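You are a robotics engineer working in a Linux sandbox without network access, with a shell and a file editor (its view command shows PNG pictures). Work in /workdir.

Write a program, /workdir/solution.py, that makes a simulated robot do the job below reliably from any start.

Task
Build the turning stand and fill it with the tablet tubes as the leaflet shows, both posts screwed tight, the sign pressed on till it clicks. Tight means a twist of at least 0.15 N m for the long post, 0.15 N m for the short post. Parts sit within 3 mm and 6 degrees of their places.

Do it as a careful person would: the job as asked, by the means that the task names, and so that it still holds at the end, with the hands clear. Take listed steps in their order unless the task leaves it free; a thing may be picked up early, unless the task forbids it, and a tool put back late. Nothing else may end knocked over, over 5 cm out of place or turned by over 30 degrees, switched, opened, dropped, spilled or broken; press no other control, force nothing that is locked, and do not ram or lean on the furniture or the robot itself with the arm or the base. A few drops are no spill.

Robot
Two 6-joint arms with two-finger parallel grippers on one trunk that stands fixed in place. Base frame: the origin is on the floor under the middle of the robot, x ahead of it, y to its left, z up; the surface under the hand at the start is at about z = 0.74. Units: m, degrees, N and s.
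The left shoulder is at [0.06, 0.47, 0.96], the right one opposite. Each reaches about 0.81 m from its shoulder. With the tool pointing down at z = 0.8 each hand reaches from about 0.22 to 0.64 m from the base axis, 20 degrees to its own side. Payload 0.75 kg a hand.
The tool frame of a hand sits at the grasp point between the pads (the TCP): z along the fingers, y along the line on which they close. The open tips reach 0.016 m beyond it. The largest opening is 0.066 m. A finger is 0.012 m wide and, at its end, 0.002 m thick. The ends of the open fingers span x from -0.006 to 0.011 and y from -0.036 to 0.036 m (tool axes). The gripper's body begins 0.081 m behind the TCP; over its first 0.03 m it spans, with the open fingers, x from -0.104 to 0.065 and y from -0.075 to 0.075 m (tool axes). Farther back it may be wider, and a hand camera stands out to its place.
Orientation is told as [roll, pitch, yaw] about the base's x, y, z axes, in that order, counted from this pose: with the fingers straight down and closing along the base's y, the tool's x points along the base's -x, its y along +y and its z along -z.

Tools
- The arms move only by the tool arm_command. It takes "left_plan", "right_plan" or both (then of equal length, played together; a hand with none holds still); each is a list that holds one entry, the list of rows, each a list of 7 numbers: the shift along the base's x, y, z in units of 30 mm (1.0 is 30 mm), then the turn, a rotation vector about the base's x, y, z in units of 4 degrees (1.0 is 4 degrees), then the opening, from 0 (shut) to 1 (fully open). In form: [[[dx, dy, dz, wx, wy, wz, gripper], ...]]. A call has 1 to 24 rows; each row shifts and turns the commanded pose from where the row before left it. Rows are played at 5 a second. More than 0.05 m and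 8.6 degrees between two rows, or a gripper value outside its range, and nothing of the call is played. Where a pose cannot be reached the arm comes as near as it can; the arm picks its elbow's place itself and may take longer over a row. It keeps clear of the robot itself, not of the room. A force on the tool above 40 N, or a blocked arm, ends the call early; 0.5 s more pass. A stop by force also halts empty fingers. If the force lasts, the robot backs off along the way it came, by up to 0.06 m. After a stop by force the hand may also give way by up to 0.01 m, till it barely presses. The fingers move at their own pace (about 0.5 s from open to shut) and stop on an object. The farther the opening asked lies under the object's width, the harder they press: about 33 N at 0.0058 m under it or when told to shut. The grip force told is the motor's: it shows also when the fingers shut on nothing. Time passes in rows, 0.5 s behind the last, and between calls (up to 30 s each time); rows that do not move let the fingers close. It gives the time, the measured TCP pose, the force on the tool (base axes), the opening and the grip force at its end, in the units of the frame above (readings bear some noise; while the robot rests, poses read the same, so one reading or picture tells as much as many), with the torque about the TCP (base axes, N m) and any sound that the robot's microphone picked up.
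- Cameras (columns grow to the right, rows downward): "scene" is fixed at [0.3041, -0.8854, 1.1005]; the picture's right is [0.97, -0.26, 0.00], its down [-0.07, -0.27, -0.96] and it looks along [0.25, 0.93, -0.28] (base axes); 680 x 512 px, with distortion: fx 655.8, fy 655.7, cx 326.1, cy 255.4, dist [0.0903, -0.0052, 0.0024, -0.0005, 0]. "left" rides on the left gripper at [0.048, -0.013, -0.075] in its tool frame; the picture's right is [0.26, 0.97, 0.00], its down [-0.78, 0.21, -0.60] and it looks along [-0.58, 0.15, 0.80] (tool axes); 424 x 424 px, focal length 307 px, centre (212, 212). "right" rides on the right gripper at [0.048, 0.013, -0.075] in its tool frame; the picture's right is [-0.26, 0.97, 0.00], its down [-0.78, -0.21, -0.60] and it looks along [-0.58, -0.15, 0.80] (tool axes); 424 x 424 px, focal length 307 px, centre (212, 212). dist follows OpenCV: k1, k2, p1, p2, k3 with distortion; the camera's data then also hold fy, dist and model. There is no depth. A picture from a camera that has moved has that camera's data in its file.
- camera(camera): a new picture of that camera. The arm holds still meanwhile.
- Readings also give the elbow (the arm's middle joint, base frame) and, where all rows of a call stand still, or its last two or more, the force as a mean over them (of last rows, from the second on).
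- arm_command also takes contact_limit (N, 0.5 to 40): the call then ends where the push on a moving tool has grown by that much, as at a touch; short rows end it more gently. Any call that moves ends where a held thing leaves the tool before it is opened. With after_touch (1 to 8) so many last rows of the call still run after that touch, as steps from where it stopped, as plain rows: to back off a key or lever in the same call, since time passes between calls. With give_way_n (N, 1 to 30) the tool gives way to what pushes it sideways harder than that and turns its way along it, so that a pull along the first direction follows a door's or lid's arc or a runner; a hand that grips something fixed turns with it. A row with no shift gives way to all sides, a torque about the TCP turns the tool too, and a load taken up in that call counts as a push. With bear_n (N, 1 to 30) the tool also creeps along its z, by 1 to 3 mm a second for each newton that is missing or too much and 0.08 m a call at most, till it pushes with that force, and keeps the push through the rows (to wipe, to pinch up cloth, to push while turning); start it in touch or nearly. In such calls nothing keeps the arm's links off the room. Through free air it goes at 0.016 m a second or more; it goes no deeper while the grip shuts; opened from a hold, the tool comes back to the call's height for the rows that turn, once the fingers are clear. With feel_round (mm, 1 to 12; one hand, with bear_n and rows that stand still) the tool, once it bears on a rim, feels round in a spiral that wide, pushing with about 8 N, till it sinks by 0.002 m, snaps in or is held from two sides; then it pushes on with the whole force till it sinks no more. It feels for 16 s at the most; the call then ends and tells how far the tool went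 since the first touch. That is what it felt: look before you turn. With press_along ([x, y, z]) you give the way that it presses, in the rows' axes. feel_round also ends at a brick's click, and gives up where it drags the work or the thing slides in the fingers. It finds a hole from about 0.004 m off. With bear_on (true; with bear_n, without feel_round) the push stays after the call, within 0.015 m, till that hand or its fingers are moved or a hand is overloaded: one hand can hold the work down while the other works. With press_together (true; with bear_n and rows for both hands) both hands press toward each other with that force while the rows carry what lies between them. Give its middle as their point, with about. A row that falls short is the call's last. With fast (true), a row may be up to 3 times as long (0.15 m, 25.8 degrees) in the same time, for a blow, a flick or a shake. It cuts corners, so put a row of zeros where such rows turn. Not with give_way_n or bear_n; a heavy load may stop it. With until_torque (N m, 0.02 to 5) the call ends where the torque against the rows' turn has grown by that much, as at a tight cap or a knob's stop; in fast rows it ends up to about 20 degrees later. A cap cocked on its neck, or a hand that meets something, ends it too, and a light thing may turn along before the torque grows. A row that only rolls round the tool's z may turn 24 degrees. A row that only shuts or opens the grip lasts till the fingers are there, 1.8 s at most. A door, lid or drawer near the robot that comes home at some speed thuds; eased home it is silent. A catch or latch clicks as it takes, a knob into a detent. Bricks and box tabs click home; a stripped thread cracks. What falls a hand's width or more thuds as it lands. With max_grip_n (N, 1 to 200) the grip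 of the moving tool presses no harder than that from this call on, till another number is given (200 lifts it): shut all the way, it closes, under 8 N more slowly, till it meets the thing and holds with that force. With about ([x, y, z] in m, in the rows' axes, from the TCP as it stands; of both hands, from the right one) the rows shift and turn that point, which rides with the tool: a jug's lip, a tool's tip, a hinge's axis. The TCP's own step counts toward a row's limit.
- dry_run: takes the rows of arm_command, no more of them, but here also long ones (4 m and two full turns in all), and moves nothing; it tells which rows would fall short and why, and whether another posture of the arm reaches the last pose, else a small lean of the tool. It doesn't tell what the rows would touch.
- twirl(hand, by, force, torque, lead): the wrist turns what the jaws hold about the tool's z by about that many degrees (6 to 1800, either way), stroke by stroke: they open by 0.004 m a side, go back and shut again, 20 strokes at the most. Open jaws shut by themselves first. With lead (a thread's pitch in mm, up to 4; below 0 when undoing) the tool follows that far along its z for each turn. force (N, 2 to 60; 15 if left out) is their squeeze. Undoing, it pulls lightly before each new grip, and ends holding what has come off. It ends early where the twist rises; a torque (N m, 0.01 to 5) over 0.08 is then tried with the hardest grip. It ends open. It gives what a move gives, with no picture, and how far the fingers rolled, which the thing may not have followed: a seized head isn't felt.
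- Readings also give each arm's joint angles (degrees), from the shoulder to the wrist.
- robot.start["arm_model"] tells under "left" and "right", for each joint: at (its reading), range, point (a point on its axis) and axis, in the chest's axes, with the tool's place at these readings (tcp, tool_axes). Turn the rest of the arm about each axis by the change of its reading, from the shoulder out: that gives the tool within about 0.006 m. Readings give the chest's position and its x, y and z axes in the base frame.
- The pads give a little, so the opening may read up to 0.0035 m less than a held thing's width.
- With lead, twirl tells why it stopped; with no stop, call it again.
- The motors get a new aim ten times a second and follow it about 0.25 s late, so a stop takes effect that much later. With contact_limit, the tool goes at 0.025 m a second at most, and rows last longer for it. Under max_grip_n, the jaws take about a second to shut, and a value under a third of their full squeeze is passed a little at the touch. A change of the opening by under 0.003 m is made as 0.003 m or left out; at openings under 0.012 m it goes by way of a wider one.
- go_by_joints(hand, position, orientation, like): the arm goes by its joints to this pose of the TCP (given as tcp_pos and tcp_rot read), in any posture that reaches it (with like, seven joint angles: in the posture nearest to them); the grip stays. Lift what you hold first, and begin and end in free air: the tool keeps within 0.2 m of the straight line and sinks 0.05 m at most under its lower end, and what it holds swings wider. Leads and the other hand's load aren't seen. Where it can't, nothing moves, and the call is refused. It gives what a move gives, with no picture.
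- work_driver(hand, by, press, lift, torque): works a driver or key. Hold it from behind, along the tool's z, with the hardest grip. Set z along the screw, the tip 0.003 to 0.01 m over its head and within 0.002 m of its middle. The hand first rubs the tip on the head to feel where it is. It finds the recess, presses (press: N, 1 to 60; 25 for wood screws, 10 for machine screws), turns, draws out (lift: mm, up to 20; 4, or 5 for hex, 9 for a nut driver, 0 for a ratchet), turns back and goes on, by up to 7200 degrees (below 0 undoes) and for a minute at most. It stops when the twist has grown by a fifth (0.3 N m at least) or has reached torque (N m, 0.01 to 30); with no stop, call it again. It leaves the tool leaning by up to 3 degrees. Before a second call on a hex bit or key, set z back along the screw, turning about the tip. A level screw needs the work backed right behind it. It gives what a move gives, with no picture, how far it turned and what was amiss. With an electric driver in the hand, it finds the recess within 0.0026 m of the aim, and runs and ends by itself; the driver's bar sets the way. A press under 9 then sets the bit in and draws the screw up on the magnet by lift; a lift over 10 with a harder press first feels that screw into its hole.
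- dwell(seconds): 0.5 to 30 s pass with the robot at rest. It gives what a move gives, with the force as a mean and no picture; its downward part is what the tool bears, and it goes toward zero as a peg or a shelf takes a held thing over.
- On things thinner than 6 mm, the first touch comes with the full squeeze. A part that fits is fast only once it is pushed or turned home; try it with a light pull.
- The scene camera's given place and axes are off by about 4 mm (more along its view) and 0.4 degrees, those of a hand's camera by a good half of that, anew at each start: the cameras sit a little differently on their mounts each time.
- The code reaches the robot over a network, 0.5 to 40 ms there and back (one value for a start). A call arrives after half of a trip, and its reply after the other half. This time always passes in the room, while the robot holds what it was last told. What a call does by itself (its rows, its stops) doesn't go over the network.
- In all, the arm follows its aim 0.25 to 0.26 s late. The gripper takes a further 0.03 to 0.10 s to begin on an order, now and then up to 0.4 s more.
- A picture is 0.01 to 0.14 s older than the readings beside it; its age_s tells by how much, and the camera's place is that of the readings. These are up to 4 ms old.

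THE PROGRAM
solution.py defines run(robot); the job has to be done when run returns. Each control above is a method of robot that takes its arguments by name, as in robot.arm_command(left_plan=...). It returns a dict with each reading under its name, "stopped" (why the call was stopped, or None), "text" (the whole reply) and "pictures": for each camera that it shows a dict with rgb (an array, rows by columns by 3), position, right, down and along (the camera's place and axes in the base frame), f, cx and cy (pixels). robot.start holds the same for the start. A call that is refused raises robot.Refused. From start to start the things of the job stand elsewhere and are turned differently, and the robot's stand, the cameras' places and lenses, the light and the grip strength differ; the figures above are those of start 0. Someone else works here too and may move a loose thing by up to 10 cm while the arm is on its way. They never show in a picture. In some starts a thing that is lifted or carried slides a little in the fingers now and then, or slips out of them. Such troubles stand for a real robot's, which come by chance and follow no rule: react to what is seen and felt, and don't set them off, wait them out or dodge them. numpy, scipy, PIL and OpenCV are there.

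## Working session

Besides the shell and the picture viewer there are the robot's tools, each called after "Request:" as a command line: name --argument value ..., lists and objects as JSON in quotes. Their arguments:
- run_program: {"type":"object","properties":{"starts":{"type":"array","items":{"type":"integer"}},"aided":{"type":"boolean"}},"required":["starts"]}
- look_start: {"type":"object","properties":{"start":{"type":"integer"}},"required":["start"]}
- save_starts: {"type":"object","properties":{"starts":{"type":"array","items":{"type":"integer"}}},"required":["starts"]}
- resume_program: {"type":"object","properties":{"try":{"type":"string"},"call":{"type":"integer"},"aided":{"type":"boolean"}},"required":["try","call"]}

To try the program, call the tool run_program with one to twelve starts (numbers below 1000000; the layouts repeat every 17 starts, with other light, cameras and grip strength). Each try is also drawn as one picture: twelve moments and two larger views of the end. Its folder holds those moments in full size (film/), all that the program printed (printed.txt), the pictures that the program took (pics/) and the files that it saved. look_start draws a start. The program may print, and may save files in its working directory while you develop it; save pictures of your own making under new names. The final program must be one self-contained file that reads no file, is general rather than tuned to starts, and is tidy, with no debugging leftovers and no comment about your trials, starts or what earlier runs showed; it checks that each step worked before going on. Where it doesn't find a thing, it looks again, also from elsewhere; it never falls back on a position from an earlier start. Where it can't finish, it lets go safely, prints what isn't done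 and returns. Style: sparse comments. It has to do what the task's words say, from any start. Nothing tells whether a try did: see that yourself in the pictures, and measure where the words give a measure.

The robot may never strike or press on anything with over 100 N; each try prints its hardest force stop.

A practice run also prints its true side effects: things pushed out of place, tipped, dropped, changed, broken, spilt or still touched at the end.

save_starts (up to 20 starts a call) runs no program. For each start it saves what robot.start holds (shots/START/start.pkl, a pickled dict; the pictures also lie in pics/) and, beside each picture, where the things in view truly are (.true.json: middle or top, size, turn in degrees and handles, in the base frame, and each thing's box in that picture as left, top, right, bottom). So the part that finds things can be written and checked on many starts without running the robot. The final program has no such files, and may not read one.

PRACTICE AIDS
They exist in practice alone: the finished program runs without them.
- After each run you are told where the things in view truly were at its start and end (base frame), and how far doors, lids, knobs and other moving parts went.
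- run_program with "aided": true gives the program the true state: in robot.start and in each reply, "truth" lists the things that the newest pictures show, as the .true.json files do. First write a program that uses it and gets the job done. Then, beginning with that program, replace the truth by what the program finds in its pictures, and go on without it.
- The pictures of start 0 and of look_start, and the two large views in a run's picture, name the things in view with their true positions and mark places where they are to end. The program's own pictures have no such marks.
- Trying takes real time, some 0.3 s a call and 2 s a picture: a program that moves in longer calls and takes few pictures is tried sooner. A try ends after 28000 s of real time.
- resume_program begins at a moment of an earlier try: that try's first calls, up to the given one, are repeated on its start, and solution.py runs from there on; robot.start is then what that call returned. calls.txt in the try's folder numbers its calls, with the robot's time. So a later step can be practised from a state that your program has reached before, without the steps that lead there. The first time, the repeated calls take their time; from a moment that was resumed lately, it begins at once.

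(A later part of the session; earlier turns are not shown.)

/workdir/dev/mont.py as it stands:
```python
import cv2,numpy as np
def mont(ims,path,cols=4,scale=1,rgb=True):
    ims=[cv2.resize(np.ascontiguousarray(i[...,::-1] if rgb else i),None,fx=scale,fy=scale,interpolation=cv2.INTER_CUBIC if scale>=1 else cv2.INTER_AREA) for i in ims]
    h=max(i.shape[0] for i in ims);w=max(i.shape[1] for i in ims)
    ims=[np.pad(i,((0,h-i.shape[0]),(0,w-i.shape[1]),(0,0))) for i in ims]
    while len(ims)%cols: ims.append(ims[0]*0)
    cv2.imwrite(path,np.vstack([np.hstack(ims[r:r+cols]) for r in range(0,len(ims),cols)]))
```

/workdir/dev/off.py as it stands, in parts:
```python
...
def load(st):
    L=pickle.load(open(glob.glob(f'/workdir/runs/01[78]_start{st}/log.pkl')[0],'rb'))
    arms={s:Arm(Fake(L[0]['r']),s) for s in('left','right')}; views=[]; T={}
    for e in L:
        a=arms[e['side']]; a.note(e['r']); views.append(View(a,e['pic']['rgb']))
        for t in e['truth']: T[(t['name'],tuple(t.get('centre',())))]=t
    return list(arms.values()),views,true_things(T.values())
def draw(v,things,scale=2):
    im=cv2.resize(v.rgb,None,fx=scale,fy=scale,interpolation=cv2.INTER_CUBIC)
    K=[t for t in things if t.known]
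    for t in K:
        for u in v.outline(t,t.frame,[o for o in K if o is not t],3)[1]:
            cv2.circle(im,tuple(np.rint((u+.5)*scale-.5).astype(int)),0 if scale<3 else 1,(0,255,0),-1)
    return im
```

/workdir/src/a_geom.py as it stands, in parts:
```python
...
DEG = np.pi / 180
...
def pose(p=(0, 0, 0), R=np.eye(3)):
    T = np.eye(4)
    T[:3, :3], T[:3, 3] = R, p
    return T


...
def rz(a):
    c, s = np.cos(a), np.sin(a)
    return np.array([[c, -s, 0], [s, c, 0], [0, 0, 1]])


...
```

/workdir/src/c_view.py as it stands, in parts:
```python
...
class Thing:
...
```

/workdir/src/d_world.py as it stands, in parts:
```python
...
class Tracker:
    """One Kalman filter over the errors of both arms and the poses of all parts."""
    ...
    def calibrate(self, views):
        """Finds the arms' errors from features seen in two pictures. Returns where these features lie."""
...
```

```bash
cd /workdir && cat src/b_arm.py src/c_view.py
```

```text
# ---------------------------------------------------------------- moving an arm

SAG = np.array([0, -0.14, -0.125, -0.6, -0.4, -3.0]) * DEG
STICTION = np.array([0.22, 0.68, 0.48, 0.16, 0.15, 0.28]) * DEG
LEAST_MOVE = np.array([0.07, 0.07, 0.08, 0.1, 0.1, 0.6]) * DEG
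FULL_OPENING = 0.066
# Sections of a finger along the tool: z, x from, x to, thickness.
FINGER = [(0.017, -0.003, 0.009, 0.002), (-0.05, -0.028, 0.031, 0.024), (-0.062, -0.028, 0.031, 0.026)]


class Arm(Chain):
    """Plays joint paths, leading each soft joint by its sag and its friction."""

    def __init__(self, robot, side):
        super().__init__(side)
        self.robot = robot
        self.opening = FULL_OPENING
        self.lead = np.c_[np.zeros(6), STICTION]
        self.lead_cov = np.array([np.diag([0.2 * DEG, 0.2 * s]) ** 2 for s in STICTION])
        self.way = np.zeros(6)
        self.note(robot.start)
        self.lose_aim()

    def note(self, reply):
        R = Rotation.from_euler("xyz", reply[self.side + "_tcp_rot"], degrees=True).as_matrix()
        self.q = self.joints(pose(reply[self.side + "_tcp_pos"], R @ np.diag([-1, 1, -1])))
        self.width = reply[self.side + "_width"]
        self.force = np.array(reply[self.side + "_contact_force"])
        self.reply = reply
        return reply

    @property
    def frame(self):
        return self.true(self.q)

    def lose_aim(self):
        self.aim, self.aim_known = self.aim_for(self.q), False
        self.lead_cov[:, 0, 0] += (0.3 * DEG) ** 2

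    def aim_for(self, q):
        return q + SAG * self.weight(q) + self.lead[:, 0] + self.way * self.lead[:, 1]

    def renew_aim(self):
        """Rows are relative, so after a stop only an absolute move tells where the command lies."""
        self.lead[:, 0], self.way = 0, np.zeros(6)
        aim = self.aim_for(self.q)
        T = self.told(aim)
        angles = Rotation.from_matrix(T[:3, :3] @ np.diag([-1, 1, -1])).as_euler("xyz", degrees=True)
        reply = self.note(self.robot.go_by_joints(hand=self.side, position=T[:3, 3].tolist(),
                                                  orientation=angles.tolist(), like=self.reply[self.side + "_joint angles"]))
        self.aim, self.aim_known = aim, not reply["stopped"]

    def play(self, aims, **options):
        poses = [self.told(q) for q in [self.aim, *aims]]
        rows = [[*((B - A)[:3, 3] / 0.03).tolist(), *(turn_of(B @ inv(A)) / (4 * DEG)).tolist(), self.opening / FULL_OPENING]
                for A, B in zip(poses, poses[1:])]
        for i in range(0, len(rows), 24):
            if self.note(self.robot.arm_command(**{self.side + "_plan": [rows[i:i + 24]]}, **options))["stopped"]:
                self.lose_aim()
                return False
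        self.aim = aims[-1]
        return True

    def follow(self, path, learn=True, **options):
        aims, start, at, self.way = [], self.q, self.q, np.zeros(6)
        for q in path:
            moves = (abs(q - at) > LEAST_MOVE) | (self.way * (q - at) > 0)
            at, self.way = np.where(moves, q, at), np.where(moves, np.sign(q - at), self.way)
            aims.append(self.aim_for(at))
        done = self.play(aims + aims[-1:], **options)
        self.lead_cov[:, 0, 0] += (0.03 * DEG + min(0.003 * norm(self.q - start), 0.1 * DEG)) ** 2
        if done and learn:
            for j in np.flatnonzero(self.way):
                h = np.array([1, self.way[j]])
                gain = self.lead_cov[j] @ h / (h @ self.lead_cov[j] @ h + (0.16 * DEG) ** 2)
                self.lead[j] += gain * (at[j] - self.q[j])
                self.lead_cov[j] -= np.outer(gain, h @ self.lead_cov[j])
        return done

    def travel(self, q, pace=1.0):
        """Goes straight in joint space, easing in and out."""
        samples = [self.told(a) for a in np.linspace(self.q, q, 9)]
        rows = 8 * max(max(norm((B - A)[:3, 3]) / 0.036, norm(turn_of(B @ inv(A))) / (7 * DEG))
                       for A, B in zip(samples, samples[1:])) / pace
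        speed = np.r_[0.25, 0.6, np.ones(int(max(rows - 1, 0))), 0.65, 0.35, 0.12, 0.03]
        return self.follow([self.q + s * (q - self.q) for s in np.cumsum(speed) / speed.sum()])

    def line(self, T, step=6 * MM, **options):
        start = self.frame
        rows = max(norm((T - start)[:3, 3]) / step, norm(turn_of(T @ inv(start))) / (4 * DEG))
        speed = np.r_[0.1, 0.5, np.ones(int(rows)), 0.4, 0.1]
        path = [self.solve(between(start, T, s)) for s in np.cumsum(speed) / speed.sum()]
        return all(q is not None for q in path) and self.follow(path, **options)

    def grip(self, opening, **options):
        self.opening = float(np.clip(opening, 0, FULL_OPENING))
        return self.play([self.aim] * 2, **options)


# ---------------------------------------------------------------- the parts

CUP_RING = 45 * MM
CUPS = [CUP_RING * toward(a) for a in np.arange(5) * 72 * DEG]
# Upright cylinders in mm: x, y, radius, bottom, top, bore.
SHAPES = {
    "foot": [(0, 0, 70, 0, 17, 0), (0, 0, 6, 17, 65, 0), (0, 0, 4, 65, 76.5, 0)],
    "bearing": [(0, 0, 18, 0, 10, 6.3)],
    "turntable": [(0, 0, 66, 0, 3, 0), (0, 0, 13, 3, 37, 6.3)] + [(x / MM, y / MM, 17.7, 3, 21, 15.6) for x, y, _ in CUPS],
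    "long post": [(0, 0, 12.5, 0, 90, 0), (0, 0, 6, 90, 127, 0), (0, 0, 4, 127, 138.5, 0)],
    "short post": [(0, 0, 12.5, 0, 75, 0), (0, 0, 6, 75, 88.5, 0)],
    "sign": [(0, 0, 26, 0, 44, 0)],
    "tube": [(0, 0, 14.5, 0, 85, 0)],
}


class Thing:
    def __init__(self, kind, colour):
        self.kind, self.colour = kind, colour
        self.name = f"{colour} {kind}"
        self.shape = np.array(SHAPES[kind]) * MM
        self.radius, self.height = self.shape[0, 2], self.shape[:, 4].max()
        self.parent, self.offset = None, None

    @property
    def known(self):
        return self.offset is not None

    @property
    def frame(self):
        return self.offset if self.parent is None else self.parent.frame @ self.offset

    @property
    def at(self):
        return self.frame[:3, 3]

    def hides(self, eye, P, grow):
        """Which points it hides from the eye, all in its own frame."""
        x, y, r, z0, z1, bore = self.shape.T[:, :, None]
        length = norm(P - eye, axis=1)
        dx, dy, dz = (P - eye).T / length + 1e-9
        flat = dx * dx + dy * dy
        mid = ((x - eye[0]) * dx + (y - eye[1]) * dy) / flat
        miss = (x - eye[0]) ** 2 + (y - eye[1]) ** 2 - mid * mid * flat
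        outer, inner = (np.sqrt(np.maximum(a * a - miss, 0) / flat) for a in (r + grow, (bore > 0) * (bore - grow)))
        a, b = (z0 - grow - eye[2]) / dz, (z1 + grow - eye[2]) / dz
        near = np.maximum(np.maximum(mid - outer, np.minimum(a, b)), 0)
        far = np.minimum(np.minimum(mid + outer, np.maximum(a, b)), length)
        return ((far > near) & ((near < mid - inner) | (far > mid + inner))).any(0)

    def outline(self, eye, gap):
        """Points on its visible edges with their tangents and outward directions, all in its own frame."""
        parts = []
        for x, y, r, z0, z1, bore in self.shape:
            rims = [(r, z1, 1)] + [(bore, z1, -1)] * int(bore > 0)
            rims += [(r, z0, 1)] * int(z0 == 0 and self.kind not in ("foot", "turntable"))
            for radius, z, out in rims:
                count = int(np.clip(2 * np.pi * radius / (gap * norm(eye - [x, y, z])), 10, 80))
                ring = circle(count)
                parts.append(np.c_[radius * ring + [x, y, z], np.cross(UP, ring), out * ring])
            away = np.hypot(eye[0] - x, eye[1] - y)
            if away > 1.1 * r:
                count = int(np.clip((z1 - z0) * away / (gap * norm(eye - [x, y, (z0 + z1) / 2]) ** 2), 1, 30))
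                for side in (1, -1):
                    out = toward(heading(eye - [x, y, 0]) + side * np.arccos(r / away))
                    parts.append([[x + r * out[0], y + r * out[1], z0 + (z1 - z0) * (i + 0.5) / count, *UP, *out]
                                  for i in range(count)])
        parts = np.vstack(parts)
        return np.split(parts[~self.hides(eye, parts[:, :3], -0.2 * MM)], 3, axis=1)


def circle(count):
    a = np.arange(count) * 2 * np.pi / count
    return np.c_[np.cos(a), np.sin(a), 0 * a]


# ---------------------------------------------------------------- pictures

FOCAL, CENTRE, SIZE = 307.0, 211.5, 424
OPPONENT = np.float32([[0.33, 0.34, 0.33], [1.2, -1.2, 0], [0.5, 0.5, -1]])


def sample(image, uv):
    flat = uv.reshape(-1, 2).astype(np.float32)
    grid = np.pad(flat, ((0, 256 - len(flat) % 256), (0, 0))).reshape(-1, 256, 2)
    values = cv2.remap(image, grid, None, cv2.INTER_LINEAR)
    return values.reshape(-1, *image.shape[2:])[:len(flat)].reshape(uv.shape[:-1] + image.shape[2:])


def blur(image, sigma):
    return cv2.GaussianBlur(image, (0, 0), sigma)


def doubled(n):
    return np.stack([n[..., 0] ** 2 - n[..., 1] ** 2, 2 * n[..., 0] * n[..., 1]], -1)


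class View:
    """A hand camera's picture."""

    def __init__(self, arm, rgb):
        self.arm, self.q, self.width, self.rgb = arm, arm.q, arm.width, np.asarray(rgb)
        smooth = blur(self.rgb.astype(np.float32), 0.7)
        self.chroma = np.log((smooth[..., ::2] + 6) / (smooth[..., 1:2] + 6))
        self.light = smooth.mean(2)
        self.contrast = smooth @ OPPONENT.T / (blur(self.light, 8)[..., None] + 15)
        gy, gx = np.gradient(self.contrast, axis=(0, 1))
        xx, xy, yy = (gx * gx).sum(2), (gx * gy).sum(2), (gy * gy).sum(2)
        self.grain = np.dstack([xx - yy, 2 * xy]) / (xx + yy + 0.04 ** 2)[..., None]
        self.place()

    def place(self):
        lens = self.arm.lens()
        self.frame = self.arm.true(self.q) @ lens
        self.eye = self.frame[:3, 3]
        fingers = np.zeros((SIZE, SIZE), np.uint8)
        for side in (1, -1):
            corners = local(lens, np.array([(x, side * (self.width / 2 + y), z) for z, *xs, thick in FINGER
                                            for x in xs for y in (0, thick)]))
            uv = corners[:, :2] / np.maximum(corners[:, 2:], 2 * MM) * FOCAL + CENTRE
            cv2.fillConvexPoly(fingers, cv2.convexHull(uv.astype(np.int32)), 1)
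        self.open = np.pad(1 - cv2.dilate(fingers, np.ones((11, 11)))[3:-3, 3:-3], 3).astype(np.float32)

    def project(self, P):
        c = local(self.frame, P)
        return np.clip(c[..., :2] / np.maximum(c[..., 2:], 1e-6), -5, 5) * FOCAL + CENTRE

    def rays(self, uv):
        d = np.c_[(uv - CENTRE) / FOCAL, np.ones(len(uv))] @ self.frame[:3, :3].T
        return d / norm(d, axis=1, keepdims=True)

    def sees(self, P, others=()):
        seen = sample(self.open, self.project(P)) > 0.5
        for other in others:
            T = other.frame
            middle = apply(T, other.height / 2 * UP) - self.eye
            near = seen & (norm(np.cross(P - self.eye, middle), axis=1)
                           < (other.radius + other.height / 2) * norm(P - self.eye, axis=1))
            if near.any():
                seen[near] = ~other.hides(local(T, self.eye), local(T, P[near]), 1.5 * MM)
        return seen

    def outline(self, thing, T, others=(), gap=3.5):
        """The thing's visible edge points, their pixels and outward normals."""
        P, along, out = thing.outline(local(T, self.eye), gap / FOCAL)
        seen = self.sees(apply(T, P), others)
        uv, ahead, beyond = (self.project(apply(T, (P + 1e-4 * d)[seen])) for d in (0, along, out))
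        n = (ahead - uv) @ [[0, 1], [-1, 0]]
        n *= np.sign((n * (beyond - uv)).sum(1, keepdims=True)) / (norm(n, axis=1, keepdims=True) + 1e-12)
        return P[seen], uv, n

    def flow(self, T, P):
        """Pixel motion of a thing's points for each part of a twist in its own frame."""
        W = apply(T, P)
        slope = np.stack([self.project(W + 1e-6 * e) - self.project(W) for e in T[:3, :3].T], -1) / 1e-6
        return np.concatenate([slope, np.cross(P[:, None], slope)], -1)

    def edges(self, uv, n, reach):
        """Distance along each normal to the best edge near by, and how well that edge runs along the outline."""
        s = np.arange(-reach - 2, reach + 2.1, 0.5)
        line = uv[:, None] + s[:, None] * n[:, None]
        profile = sum(sample(self.contrast, line + k * (n @ [[0, 1], [-1, 0]])[:, None]) for k in (-1.2, 0, 1.2))
        g = norm(profile[:, 3:] - profile[:, :-3], axis=2)
        s = (s[3:] + s[:-3]) / 2
        score = (g[:, 1:-1] >= g[:, :-2]) * (g[:, 1:-1] > g[:, 2:]) * np.sqrt(g[:, 1:-1]) * np.exp(-(s[1:-1] / reach) ** 2 / 2)
        i, k = score.argmax(1) + 1, np.arange(len(uv))
        a, b, c = g[k, i - 1], g[k, i], g[k, i + 1]
        offset = s[i] + 0.25 * np.clip((a - c) / np.minimum(a - 2 * b + c, -1e-6), -1, 1)
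        sure = (sample(self.grain, uv + offset[:, None] * n) * doubled(n)).sum(1)
        return offset, np.clip(sure, 0, 1) * (score.max(1) > 0)
```

```bash
cd /workdir && cat src/d_world.py dev/p2.py dev/off.py dev/u1.py dev/p0.py
```

```text
# ---------------------------------------------------------------- what is known of arms and parts

def spread(flat, up=0.0, tilt=0.0, spin=0.0):
    return np.array([flat * MM, flat * MM, up * MM, tilt * DEG, tilt * DEG, spin * DEG])


class Tracker:
    """One Kalman filter over the errors of both arms and the poses of all parts."""

    def __init__(self, arms, things):
        self.arms, self.things = arms, things
        size = 0
        for node in arms + things:
            node.slots = size + np.arange(len(ARM_SPREAD) if node in arms else 6)
            size += len(node.slots)
        self.cov = np.diag(np.r_[ARM_SPREAD, ARM_SPREAD, np.zeros(6 * len(things))] ** 2)
        self.last_q = {arm: arm.q for arm in arms}

    def others(self, *but):
        return [t for t in self.things if t.known and t not in but]

    def put(self, thing, parent, offset, unsure):
        thing.parent, thing.offset = parent, offset
        self.cov[thing.slots], self.cov[:, thing.slots] = 0, 0
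        self.loosen(thing, unsure)

    def loosen(self, thing, unsure):
        self.cov[thing.slots, thing.slots] += (unsure * [1, 1, 1, 1, 1, thing.kind == "turntable"]) ** 2

    def drift(self, arm, q):
        kept = 0.97 * np.exp(-norm(q - self.last_q[arm]) / 0.8)
        self.last_q[arm] = q
        slots = arm.slots[PLAY]
        arm.errors[PLAY] *= kept
        self.cov[slots] *= kept
        self.cov[:, slots] *= kept
        self.cov[slots, slots] += (1 - kept ** 2) * ARM_SPREAD[PLAY] ** 2

    def twists(self, node):
        J = np.zeros((6, len(self.cov)))
        if isinstance(node, View):
            J[:, node.arm.slots] = node.arm.twists(node.q, camera=True)
        elif isinstance(node, Thing):
            J += self.twists(node.parent)
            J[:, node.slots] = carry_twist(node.frame)
        elif node is not None:
            J[:, node.slots] = node.twists(node.q)
        return J

    def correct(self, change):
        for arm in self.arms:
            arm.errors += change[arm.slots]
        for thing in self.others():
            thing.offset = thing.offset @ nudge(change[thing.slots])

    def calibrate(self, views):
        """Finds the arms' errors from features seen in two pictures. Returns where these features lie."""
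        sift, matcher = cv2.SIFT_create(600, contrastThreshold=0.012), cv2.BFMatcher()
        found = []
        for view in views:
            grey = view.rgb.astype(np.float32) @ np.float32([0.2, 0.4, 0.4])
            grey = np.clip(110 * grey / (blur(grey, 25) + 8), 0, 255).astype(np.uint8)
            keys, marks = sift.detectAndCompute(grey, cv2.erode(view.open, np.ones((15, 15))).astype(np.uint8))
            if len(keys) > 10:
                found.append((view, np.array([k.pt for k in keys]) - 0.25, marks))
        pairs = []
        for (a, uv_a, marks_a), (b, uv_b, marks_b) in itertools.combinations(found, 2):
            good = [(m.queryIdx, m.trainIdx) for m, n in matcher.knnMatch(marks_a, marks_b, k=2) if m.distance < 0.72 * n.distance]
            if len(good) > 3 and norm(a.eye - b.eye) > 0.05:
                i, j = np.transpose(good)
                pairs.append((a, b, uv_a[i], uv_b[j]))
        slots = np.concatenate([arm.slots for arm in self.arms])
        prior, total = inv(self.cov[np.ix_(slots, slots)]), np.zeros(len(slots))
        for scale in (30, 20, 14, 10, 7, 5, 3, 2, 1.5, 1.5, 1.5):
            info, pull, points = prior.copy(), -prior @ total, [np.zeros((0, 3))]
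            twists = {view: self.twists(view)[:, slots] for view in views}
            for a, b, uv_a, uv_b in pairs:
                ray_a, ray_b, across = a.rays(uv_a), b.rays(uv_b), b.eye - a.eye
                n = np.cross(ray_a, ray_b)
                sine = norm(n, axis=1) + 1e-9
                n /= sine[:, None]
                P = a.eye + ray_a * ((np.cross(across, ray_b) * n).sum(1) / sine)[:, None]
                gap = n @ across
                plausible = (sine > 0.1) & (P[:, 2] > TABLE - 0.02 - 6 * MM * scale) & (P[:, 2] < TABLE + 0.28)
                weight = plausible / (1 + (gap / (scale * MM)) ** 2) ** 2
                points.append(P[weight > 0.5])
                weight /= (max(scale / 3, 1.5) * MM) ** 2 * (1 + weight.sum() / 15)
                J = np.c_[n, np.cross(P, n)] @ (twists[b] - twists[a])
                info += J.T @ (J * weight[:, None])
                pull -= J.T @ (weight * gap)
            step = np.linalg.solve(info, pull)
            total += step
            self.correct(np.r_[step, np.zeros(len(self.cov) - len(step))])
            for view in views:
                view.place()
        self.cov[np.ix_(slots, slots)] = inv(prior + (info - prior) / 10)
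        return np.vstack(points)
SURVEY = [(0.30, 0.12, 0.42, -0.03, 15), (0.44, 0.14, 0.56, 0.00, -70), (0.52, 0.17, 0.54, 0.10, -145),
          (0.57, 0.30, 0.58, 0.26, -120), (0.56, 0.48, 0.56, 0.42, -80), (0.30, 0.44, 0.42, 0.46, 0),
          (0.42, 0.34, 0.56, 0.46, 60), (0.44, 0.26, 0.40, 0.28, 130), (0.32, 0.30, 0.48, 0.20, 0)]
def aimed(arm, at, target, roll):
    T = pose(at, rz(heading(at - arm.shoulder)) @ ry(np.pi) @ rz(roll))
    for _ in range(4):
        eye = T @ arm.lens()
        T = pose(at, swing(eye[:3, 2], target - eye[:3, 3]) @ T[:3, :3])
    return T
def survey_q(a):
    return [a.solve(aimed(a,np.array([x,y*a.sign,1.05]),np.array([tx,ty*a.sign,TABLE]),r*DEG*a.sign)) for x,y,tx,ty,r in SURVEY]
PARK=np.array([0,-25,110,0,85,0])*DEG
def run(robot):
    A=[Arm(robot,s) for s in('left','right')]
    for a in A: snap(a); a.renew_aim(); a.travel(PARK)
    sc=robot.camera(camera='scene'); pickle.dump(sc,open('scene.pkl','wb'))
    for a in A:
        for q in survey_q(a): a.travel(q); snap(a)
        a.travel(PARK)
import pickle,sys,glob,time,os
sys.path.insert(0,'/workdir/dev')
from mont import mont
for _f in sorted(glob.glob('/workdir/src/*.py')): exec(compile(open(_f).read(),_f,'exec'))
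np.set_printoptions(precision=2,suppress=True,linewidth=200,floatmode='fixed',sign=' ')
def show(x): return 'base %s rot %s off %s comp %s mnt %s %s'%(x[:3]*1e3,x[3:6]/DEG,x[6:12]/DEG,x[12:16]/DEG,x[16:19]*1e3,x[19:22]/DEG)
class Fake:
    def __init__(s,r): s.start=r
COL={'foot':'black','bearing':'brass','long post':'white','short post':'white','sign':'red'}
def true_things(T):
    out=[]
    for t in T:
        k=[k for k in SHAPES if k in t['name']]
        if k: out.append((k[0],COL.get(k[0],t['name'].split()[0]),np.array([*t['centre'][:2],t['foot_top_z'][0]]),t['yaw']))
    return out
def load(st):
    L=pickle.load(open(glob.glob(f'/workdir/runs/01[78]_start{st}/log.pkl')[0],'rb'))
    arms={s:Arm(Fake(L[0]['r']),s) for s in('left','right')}; views=[]; T={}
    for e in L:
        a=arms[e['side']]; a.note(e['r']); views.append(View(a,e['pic']['rgb']))
        for t in e['truth']: T[(t['name'],tuple(t.get('centre',())))]=t
    return list(arms.values()),views,true_things(T.values())
def draw(v,things,scale=2):
    im=cv2.resize(v.rgb,None,fx=scale,fy=scale,interpolation=cv2.INTER_CUBIC)
    K=[t for t in things if t.known]
    for t in K:
        for u in v.outline(t,t.frame,[o for o in K if o is not t],3)[1]:
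            cv2.circle(im,tuple(np.rint((u+.5)*scale-.5).astype(int)),0 if scale<3 else 1,(0,255,0),-1)
    return im
from off import *
for st in range(17,29):
    t0=time.time(); arms,views,T=load(st); w=Tracker(arms,[]); P=w.calibrate(views)
    low=P[abs(P[:,2]-TABLE)<.015]
    print(st,len(T),len(P),len(low),'%.1f'%((np.median(low[:,2])-TABLE)/MM),'%.1fs'%(time.time()-t0))
    for a in arms: print('  ',show(a.errors))
print(show(np.sqrt(np.diag(w.cov))))

import pickle
np.set_printoptions(precision=2,suppress=True,linewidth=200,floatmode='fixed',sign=' ')
def hand(arm,p,tilt=0,az=0):
    return pose(p,rz(heading(np.array(p)-arm.shoulder)+az*DEG)@ry(np.pi-tilt*DEG))
def err(arm,T): 
    M=arm.tool; return np.r_[(M-T)[:3,3]/MM,turn_of(M@inv(T))/DEG]
def say(*a): print(*a,file=open('log.txt','a'))
def find(robot,name,cam='scene'):
    T=robot.camera(camera=cam)['truth']; T=T['things'] if isinstance(T,dict) else T
    for t in T:
        if any(n in t['name'] for n in name.split('|')): say('   truth',t['name'],t['centre'],t['foot_top_z'],'yaw',t['yaw'],'tilt',t['tilt'])
    t=[t for t in T if name.split('|')[0] in t['name']]
    return np.array([*t[0]['centre'][:2],t[0]['foot_top_z'][0]]) if t else None
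def settle(a,T,tol=.5):
    for i in range(8):
        e=err(a,T)
        if norm(e[:2])<tol and abs(e[2])<1.5: break
        a.follow([a.solve(T)])
    say('  settle',i,err(a,T))
def pick(a,p,h,**k):
    T=hand(a,p+[0,0,h]); z=max(a.tool[2,3],.96); a.travel(a.solve(pose([*a.tool[:2,3],z],a.tool[:3,:3]))); a.travel(a.solve(pose([*p[:2],z],T[:3,:3]))); snap(a); a.travel(a.solve(shifted(T,[0,0,.09]))); snap(a); a.line(T,.012); settle(a,T,.8); snap(a); a.grip(0,**k); snap(a,'held'); say('grip',a.width,a.reply[a.side+'_gripper_force'],err(a,T))
    rel=inv(a.tool)@pose(p); rel[1,3]=0
    return rel
def rep(a,tag): say(tag,'%.1f'%a.reply['t'],a.tool[:3,3]/MM,a.force,a.reply[a.side+'_torque'],a.width,a.reply['stopped'],{k:v for k,v in a.reply.items() if not k.startswith(('left','right','chest')) and k not in('text','truth','pictures','t','stopped')})
def setup(robot,st=9):
    X=pickle.load(open('/workdir/dev/X1.pkl','rb'))[st]; A=[]
    for s in X: a=Arm(robot,s); a.errors=X[s][:22]-np.eye(22)[2]*.0035; A.append(a); a.opening=0 if robot.start[s+'_gripper_force']>5 else min(a.width,.066)
    return A
def put(a,h,p,top,depth):
    T=hand(a,p+[0,0,h+top+.003]); z=min(T[2,3]+.03,1.09); a.line(shifted(a.tool,[0,0,.03]),.012); a.travel(a.solve(pose([*a.tool[:2,3],max(z,.95)],a.tool[:3,:3]))); a.travel(a.solve(pose([*p[:2],max(z,.95)],T[:3,:3]))); a.line(T,.012); settle(a,T,.4); rep(a,'over'); snap(a,'over')
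    for d in depth:
        a.line(shifted(T,[0,0,-d]),.006,learn=False); say('  down',d,err(a,shifted(T,[0,0,-d])),a.force)
def leave(a):
    a.grip(min(a.width+.02,.066)); a.line(shifted(a.tool,[0,0,.07]),.012); a.opening=.066

LOG=[]
def snap(a,tag='free'):
    r=a.robot.camera(camera=a.side); LOG.append(dict(side=a.side,tag=tag,pic=r['pictures'][a.side],truth=r.get('truth'),r={k:v for k,v in a.reply.items() if k not in('pictures','truth')})); pickle.dump(LOG,open('log.pkl','wb'))
```

Request:
run_program --starts '[29,30,31,32,33]' --aided true

```text
start 29: the program ran to its end; ended at 87 s after 45 calls; force stops 0; side effects: none; picture: runs/018_start29/film.png
truly, at the start (base frame, m): stand foot middle [0.528, -0.074, 0.778], turned -83.0 degrees; brass bearing middle [0.679, 0.25, 0.745], turned -129.0 degrees; orange turntable middle [0.355, 0.127, 0.759], turned -102.0 degrees; orange tablet tube middle [0.494, -0.259, 0.782], turned -112.0 degrees; orange tablet tube middle [0.397, -0.079, 0.782], turned 15.0 degrees; orange tablet tube middle [0.366, -0.132, 0.782], turned -5.0 degrees; orange tablet tube middle [0.36, -0.495, 0.782], turned 116.0 degrees; orange tablet tube middle [0.546, -0.52, 0.782], turned 162.0 degrees; blue turntable middle [0.573, 0.12, 0.759], turned -93.0 degrees; blue tablet tube middle [0.577, -0.431, 0.782], turned 71.0 degrees; blue tablet tube middle [0.374, -0.41, 0.782], turned -86.0 degrees; blue tablet tube middle [0.383, 0.008, 0.782], turned -60.0 degrees; blue tablet tube middle [0.309, -0.064, 0.782], turned -69.0 degrees; blue tablet tube middle [0.419, -0.193, 0.782], turned 103.0 degrees; long post middle [0.559, 0.263, 0.809], turned -123.0 degrees; short post middle [0.485, 0.274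, 0.784], turned -55.0 degrees
truly, at the end (base frame, m): stand foot middle [0.528, -0.074, 0.778], turned -83.0 degrees; brass bearing middle [0.679, 0.25, 0.745], turned -129.0 degrees; orange turntable middle [0.355, 0.127, 0.759], turned -102.0 degrees; orange tablet tube middle [0.494, -0.259, 0.782], turned -112.0 degrees; orange tablet tube middle [0.397, -0.079, 0.782], turned 15.0 degrees; orange tablet tube middle [0.366, -0.132, 0.782], turned -5.0 degrees; orange tablet tube middle [0.36, -0.495, 0.782], turned 116.0 degrees; orange tablet tube middle [0.546, -0.52, 0.782], turned 162.0 degrees; blue turntable middle [0.573, 0.12, 0.759], turned -93.0 degrees; blue tablet tube middle [0.577, -0.431, 0.782], turned 71.0 degrees; blue tablet tube middle [0.374, -0.41, 0.782], turned -86.0 degrees; blue tablet tube middle [0.383, 0.008, 0.782], turned -60.0 degrees; blue tablet tube middle [0.309, -0.064, 0.782], turned -69.0 degrees; blue tablet tube middle [0.419, -0.193, 0.782], turned 103.0 degrees; long post middle [0.559, 0.263, 0.809], turned -123.0 degrees; short post middle [0.485, 0.274, 0.784], turned -55.0 degrees

start 30: the program ran to its end; ended at 88 s after 45 calls; force stops 0; side effects: none; picture: runs/018_start30/film.png
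truly, at the start (base frame, m): stand foot middle [0.472, 0.039, 0.778], turned -99.0 degrees; brass bearing middle [0.478, 0.449, 0.745], turned 28.0 degrees; orange turntable middle [0.373, 0.267, 0.759], turned -95.0 degrees; orange tablet tube middle [0.485, -0.384, 0.782], turned -67.0 degrees; orange tablet tube middle [0.602, -0.276, 0.782], turned 36.0 degrees; orange tablet tube middle [0.301, 0.158, 0.782], turned 123.0 degrees; orange tablet tube middle [0.484, -0.29, 0.782], turned 76.0 degrees; orange tablet tube middle [0.311, -0.317, 0.782], turned 177.0 degrees; blue turntable middle [0.566, 0.238, 0.759], turned -71.0 degrees; blue tablet tube middle [0.298, 0.058, 0.782], turned -98.0 degrees; blue tablet tube middle [0.404, -0.252, 0.782], turned 4.0 degrees; blue tablet tube middle [0.34, -0.077, 0.782], turned 22.0 degrees; blue tablet tube middle [0.529, -0.163, 0.782], turned 98.0 degrees; blue tablet tube middle [0.626, -0.156, 0.782], turned 87.0 degrees; long post middle [0.488, 0.381, 0.809], turned -67.0 degrees; short post middle [0.713, 0.289, 0.784], turned -156.0 degrees
truly, at the end (base frame, m): stand foot middle [0.472, 0.039, 0.778], turned -99.0 degrees; brass bearing middle [0.478, 0.449, 0.745], turned 28.0 degrees; orange turntable middle [0.373, 0.267, 0.759], turned -95.0 degrees; orange tablet tube middle [0.485, -0.384, 0.782], turned -67.0 degrees; orange tablet tube middle [0.602, -0.276, 0.782], turned 36.0 degrees; orange tablet tube middle [0.301, 0.158, 0.782], turned 123.0 degrees; orange tablet tube middle [0.484, -0.29, 0.782], turned 76.0 degrees; orange tablet tube middle [0.311, -0.317, 0.782], turned 177.0 degrees; blue turntable middle [0.566, 0.238, 0.759], turned -71.0 degrees; blue tablet tube middle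 [0.298, 0.058, 0.782], turned -98.0 degrees; blue tablet tube middle [0.404, -0.252, 0.782], turned 4.0 degrees; blue tablet tube middle [0.34, -0.077, 0.782], turned 22.0 degrees; blue tablet tube middle [0.529, -0.163, 0.782], turned 98.0 degrees; blue tablet tube middle [0.626, -0.156, 0.782], turned 87.0 degrees; long post middle [0.488, 0.381, 0.809], turned -67.0 degrees; short post middle [0.713, 0.289, 0.784], turned -156.0 degrees

start 31: the program ran to its end; ended at 88 s after 45 calls; force stops 0; side effects: none; picture: runs/018_start31/film.png
truly, at the start (base frame, m): stand foot middle [0.45, 0.055, 0.778], turned -89.0 degrees; brass bearing middle [0.528, 0.435, 0.745], turned 49.0 degrees; orange turntable middle [0.367, 0.229, 0.759], turned -12.0 degrees; orange tablet tube middle [0.491, -0.373, 0.782], turned 81.0 degrees; orange tablet tube middle [0.335, 0.063, 0.782], turned -88.0 degrees; orange tablet tube middle [0.297, -0.054, 0.782], turned -102.0 degrees; orange tablet tube middle [0.633, -0.076, 0.782], turned 118.0 degrees; orange tablet tube middle [0.562, 0.062, 0.782], turned 30.0 degrees; blue turntable middle [0.575, 0.227, 0.759], turned 19.0 degrees; blue tablet tube middle [0.473, -0.113, 0.782], turned 95.0 degrees; blue tablet tube middle [0.391, -0.272, 0.782], turned -97.0 degrees; blue tablet tube middle [0.427, -0.144, 0.782], turned 85.0 degrees; blue tablet tube middle [0.529, -0.138, 0.782], turned 159.0 degrees; blue tablet tube middle [0.564, -0.252, 0.782], turned 9.0 degrees; long post middle [0.6, 0.374, 0.809], turned -56.0 degrees; short post middle [0.344, 0.403, 0.784], turned -98.0 degrees
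truly, at the end (base frame, m): stand foot middle [0.45, 0.055, 0.778], turned -89.0 degrees; brass bearing middle [0.528, 0.435, 0.745], turned 49.0 degrees; orange turntable middle [0.367, 0.229, 0.759], turned -12.0 degrees; orange tablet tube middle [0.491, -0.373, 0.782], turned 81.0 degrees; orange tablet tube middle [0.335, 0.063, 0.782], turned -88.0 degrees; orange tablet tube middle [0.297, -0.054, 0.782], turned -102.0 degrees; orange tablet tube middle [0.633, -0.076, 0.782], turned 118.0 degrees; orange tablet tube middle [0.562, 0.062, 0.782], turned 30.0 degrees; blue turntable middle [0.575, 0.227, 0.759], turned 19.0 degrees; blue tablet tube middle [0.473, -0.113, 0.782], turned 95.0 degrees; blue tablet tube middle [0.391, -0.272, 0.782], turned -97.0 degrees; blue tablet tube middle [0.427, -0.144, 0.782], turned 85.0 degrees; blue tablet tube middle [0.529, -0.138, 0.782], turned 159.0 degrees; blue tablet tube middle [0.564, -0.252, 0.782], turned 9.0 degrees; long post middle [0.6, 0.374, 0.809], turned -56.0 degrees; short post middle [0.344, 0.403, 0.784], turned -98.0 degrees

start 32: the program ran to its end; ended at 88 s after 45 calls; force stops 0; side effects: none; picture: runs/018_start32/film.png
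truly, at the start (base frame, m): stand foot middle [0.41, 0.084, 0.778], turned 86.0 degrees; brass bearing middle [0.257, 0.318, 0.745], turned -137.0 degrees; orange turntable middle [0.372, 0.351, 0.759], turned -97.0 degrees; orange tablet tube middle [0.265, -0.117, 0.782], turned -16.0 degrees; orange tablet tube middle [0.334, -0.043, 0.782], turned -48.0 degrees; orange tablet tube middle [0.485, -0.032, 0.782], turned 148.0 degrees; orange tablet tube middle [0.362, -0.274, 0.782], turned -131.0 degrees; orange tablet tube middle [0.566, -0.118, 0.782], turned 94.0 degrees; blue turntable middle [0.555, 0.348, 0.759], turned 78.0 degrees; blue tablet tube middle [0.531, 0.095, 0.782], turned -148.0 degrees; blue tablet tube middle [0.5, -0.11, 0.782], turned 86.0 degrees; blue tablet tube middle [0.548, 0.162, 0.782], turned 47.0 degrees; blue tablet tube middle [0.447, -0.087, 0.782], turned 79.0 degrees; blue tablet tube middle [0.281, 0.127, 0.782], turned 153.0 degrees; long post middle [0.53, 0.505, 0.809], turned -93.0 degrees; short post middle [0.282, 0.205, 0.784], turned -176.0 degrees
truly, at the end (base frame, m): stand foot middle [0.41, 0.084, 0.778], turned 86.0 degrees; brass bearing middle [0.257, 0.318, 0.745], turned -137.0 degrees; orange turntable middle [0.372, 0.351, 0.759], turned -97.0 degrees; orange tablet tube middle [0.265, -0.117, 0.782], turned -16.0 degrees; orange tablet tube middle [0.334, -0.043, 0.782], turned -48.0 degrees; orange tablet tube middle [0.485, -0.032, 0.782], turned 148.0 degrees; orange tablet tube middle [0.362, -0.274, 0.782], turned -131.0 degrees; orange tablet tube middle [0.566, -0.118, 0.782], turned 94.0 degrees; blue turntable middle [0.555, 0.348, 0.759], turned 78.0 degrees; blue tablet tube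 middle [0.531, 0.095, 0.782], turned -148.0 degrees; blue tablet tube middle [0.5, -0.11, 0.782], turned 86.0 degrees; blue tablet tube middle [0.548, 0.162, 0.782], turned 47.0 degrees; blue tablet tube middle [0.447, -0.087, 0.782], turned 79.0 degrees; blue tablet tube middle [0.281, 0.127, 0.782], turned 153.0 degrees; long post middle [0.53, 0.505, 0.809], turned -93.0 degrees; short post middle [0.282, 0.205, 0.784], turned -176.0 degrees

start 33: the program ran to its end; ended at 88 s after 45 calls; force stops 0; side effects: none; picture: runs/018_start33/film.png
truly, at the start (base frame, m): stand foot middle [0.51, -0.076, 0.778], turned 84.0 degrees; brass bearing middle [0.572, 0.407, 0.745], turned -130.0 degrees; orange turntable middle [0.397, 0.177, 0.759], turned -93.0 degrees; orange tablet tube middle [0.527, -0.211, 0.782], turned -122.0 degrees; orange tablet tube middle [0.554, -0.267, 0.782], turned -140.0 degrees; orange tablet tube middle [0.437, -0.441, 0.782], turned -72.0 degrees; orange tablet tube middle [0.355, -0.244, 0.782], turned -110.0 degrees; orange tablet tube middle [0.413, -0.288, 0.782], turned 141.0 degrees; blue turntable middle [0.667, 0.182, 0.759], turned -84.0 degrees; blue tablet tube middle [0.344, -0.018, 0.782], turned 154.0 degrees; blue tablet tube middle [0.586, -0.438, 0.782], turned 128.0 degrees; blue tablet tube middle [0.486, 0.063, 0.782], turned -161.0 degrees; blue tablet tube middle [0.449, -0.229, 0.782], turned 160.0 degrees; blue tablet tube middle [0.369, -0.471, 0.782], turned -175.0 degrees; long post middle [0.532, 0.288, 0.809], turned -99.0 degrees; short post middle [0.458, 0.284, 0.784], turned -95.0 degrees
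truly, at the end (base frame, m): stand foot middle [0.51, -0.076, 0.778], turned 84.0 degrees; brass bearing middle [0.572, 0.407, 0.745], turned -130.0 degrees; orange turntable middle [0.397, 0.177, 0.759], turned -93.0 degrees; orange tablet tube middle [0.527, -0.211, 0.782], turned -122.0 degrees; orange tablet tube middle [0.554, -0.267, 0.782], turned -140.0 degrees; orange tablet tube middle [0.437, -0.441, 0.782], turned -72.0 degrees; orange tablet tube middle [0.355, -0.244, 0.782], turned -110.0 degrees; orange tablet tube middle [0.413, -0.288, 0.782], turned 141.0 degrees; blue turntable middle [0.667, 0.182, 0.759], turned -84.0 degrees; blue tablet tube middle [0.344, -0.018, 0.782], turned 154.0 degrees; blue tablet tube middle [0.586, -0.438, 0.782], turned 128.0 degrees; blue tablet tube middle [0.486, 0.063, 0.782], turned -161.0 degrees; blue tablet tube middle [0.449, -0.229, 0.782], turned 160.0 degrees; blue tablet tube middle [0.369, -0.471, 0.782], turned -175.0 degrees; long post middle [0.532, 0.288, 0.809], turned -99.0 degrees; short post middle [0.458, 0.284, 0.784], turned -95.0 degrees
```

```bash
cd /workdir/dev && cat mont.py && cat > u2.py <<'E'
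from off import *
st=int(sys.argv[1])
arms,views,T=load(st); w=Tracker(arms,[]); P=w.calibrate(views)
th=[]
for k,c,p,yaw in T:
    t=Thing(k,c); t.offset=pose(p,rz((yaw+54)*DEG)); th.append(t)
ims=[draw(v,th,1) for v in views]
rows=[np.hstack(ims[i:i+5]) for i in range(0,20,5)]
cv2.imwrite('/workdir/v/a.png',np.vstack(rows)[...,::-1])
E
python3 u2.py 17
```

```text
import cv2,numpy as np
def mont(ims,path,cols=4,scale=1,rgb=True):
    ims=[cv2.resize(np.ascontiguousarray(i[...,::-1] if rgb else i),None,fx=scale,fy=scale,interpolation=cv2.INTER_CUBIC if scale>=1 else cv2.INTER_AREA) for i in ims]
    h=max(i.shape[0] for i in ims);w=max(i.shape[1] for i in ims)
    ims=[np.pad(i,((0,h-i.shape[0]),(0,w-i.shape[1]),(0,0))) for i in ims]
    while len(ims)%cols: ims.append(ims[0]*0)
    cv2.imwrite(path,np.vstack([np.hstack(ims[r:r+cols]) for r in range(0,len(ims),cols)]))
```

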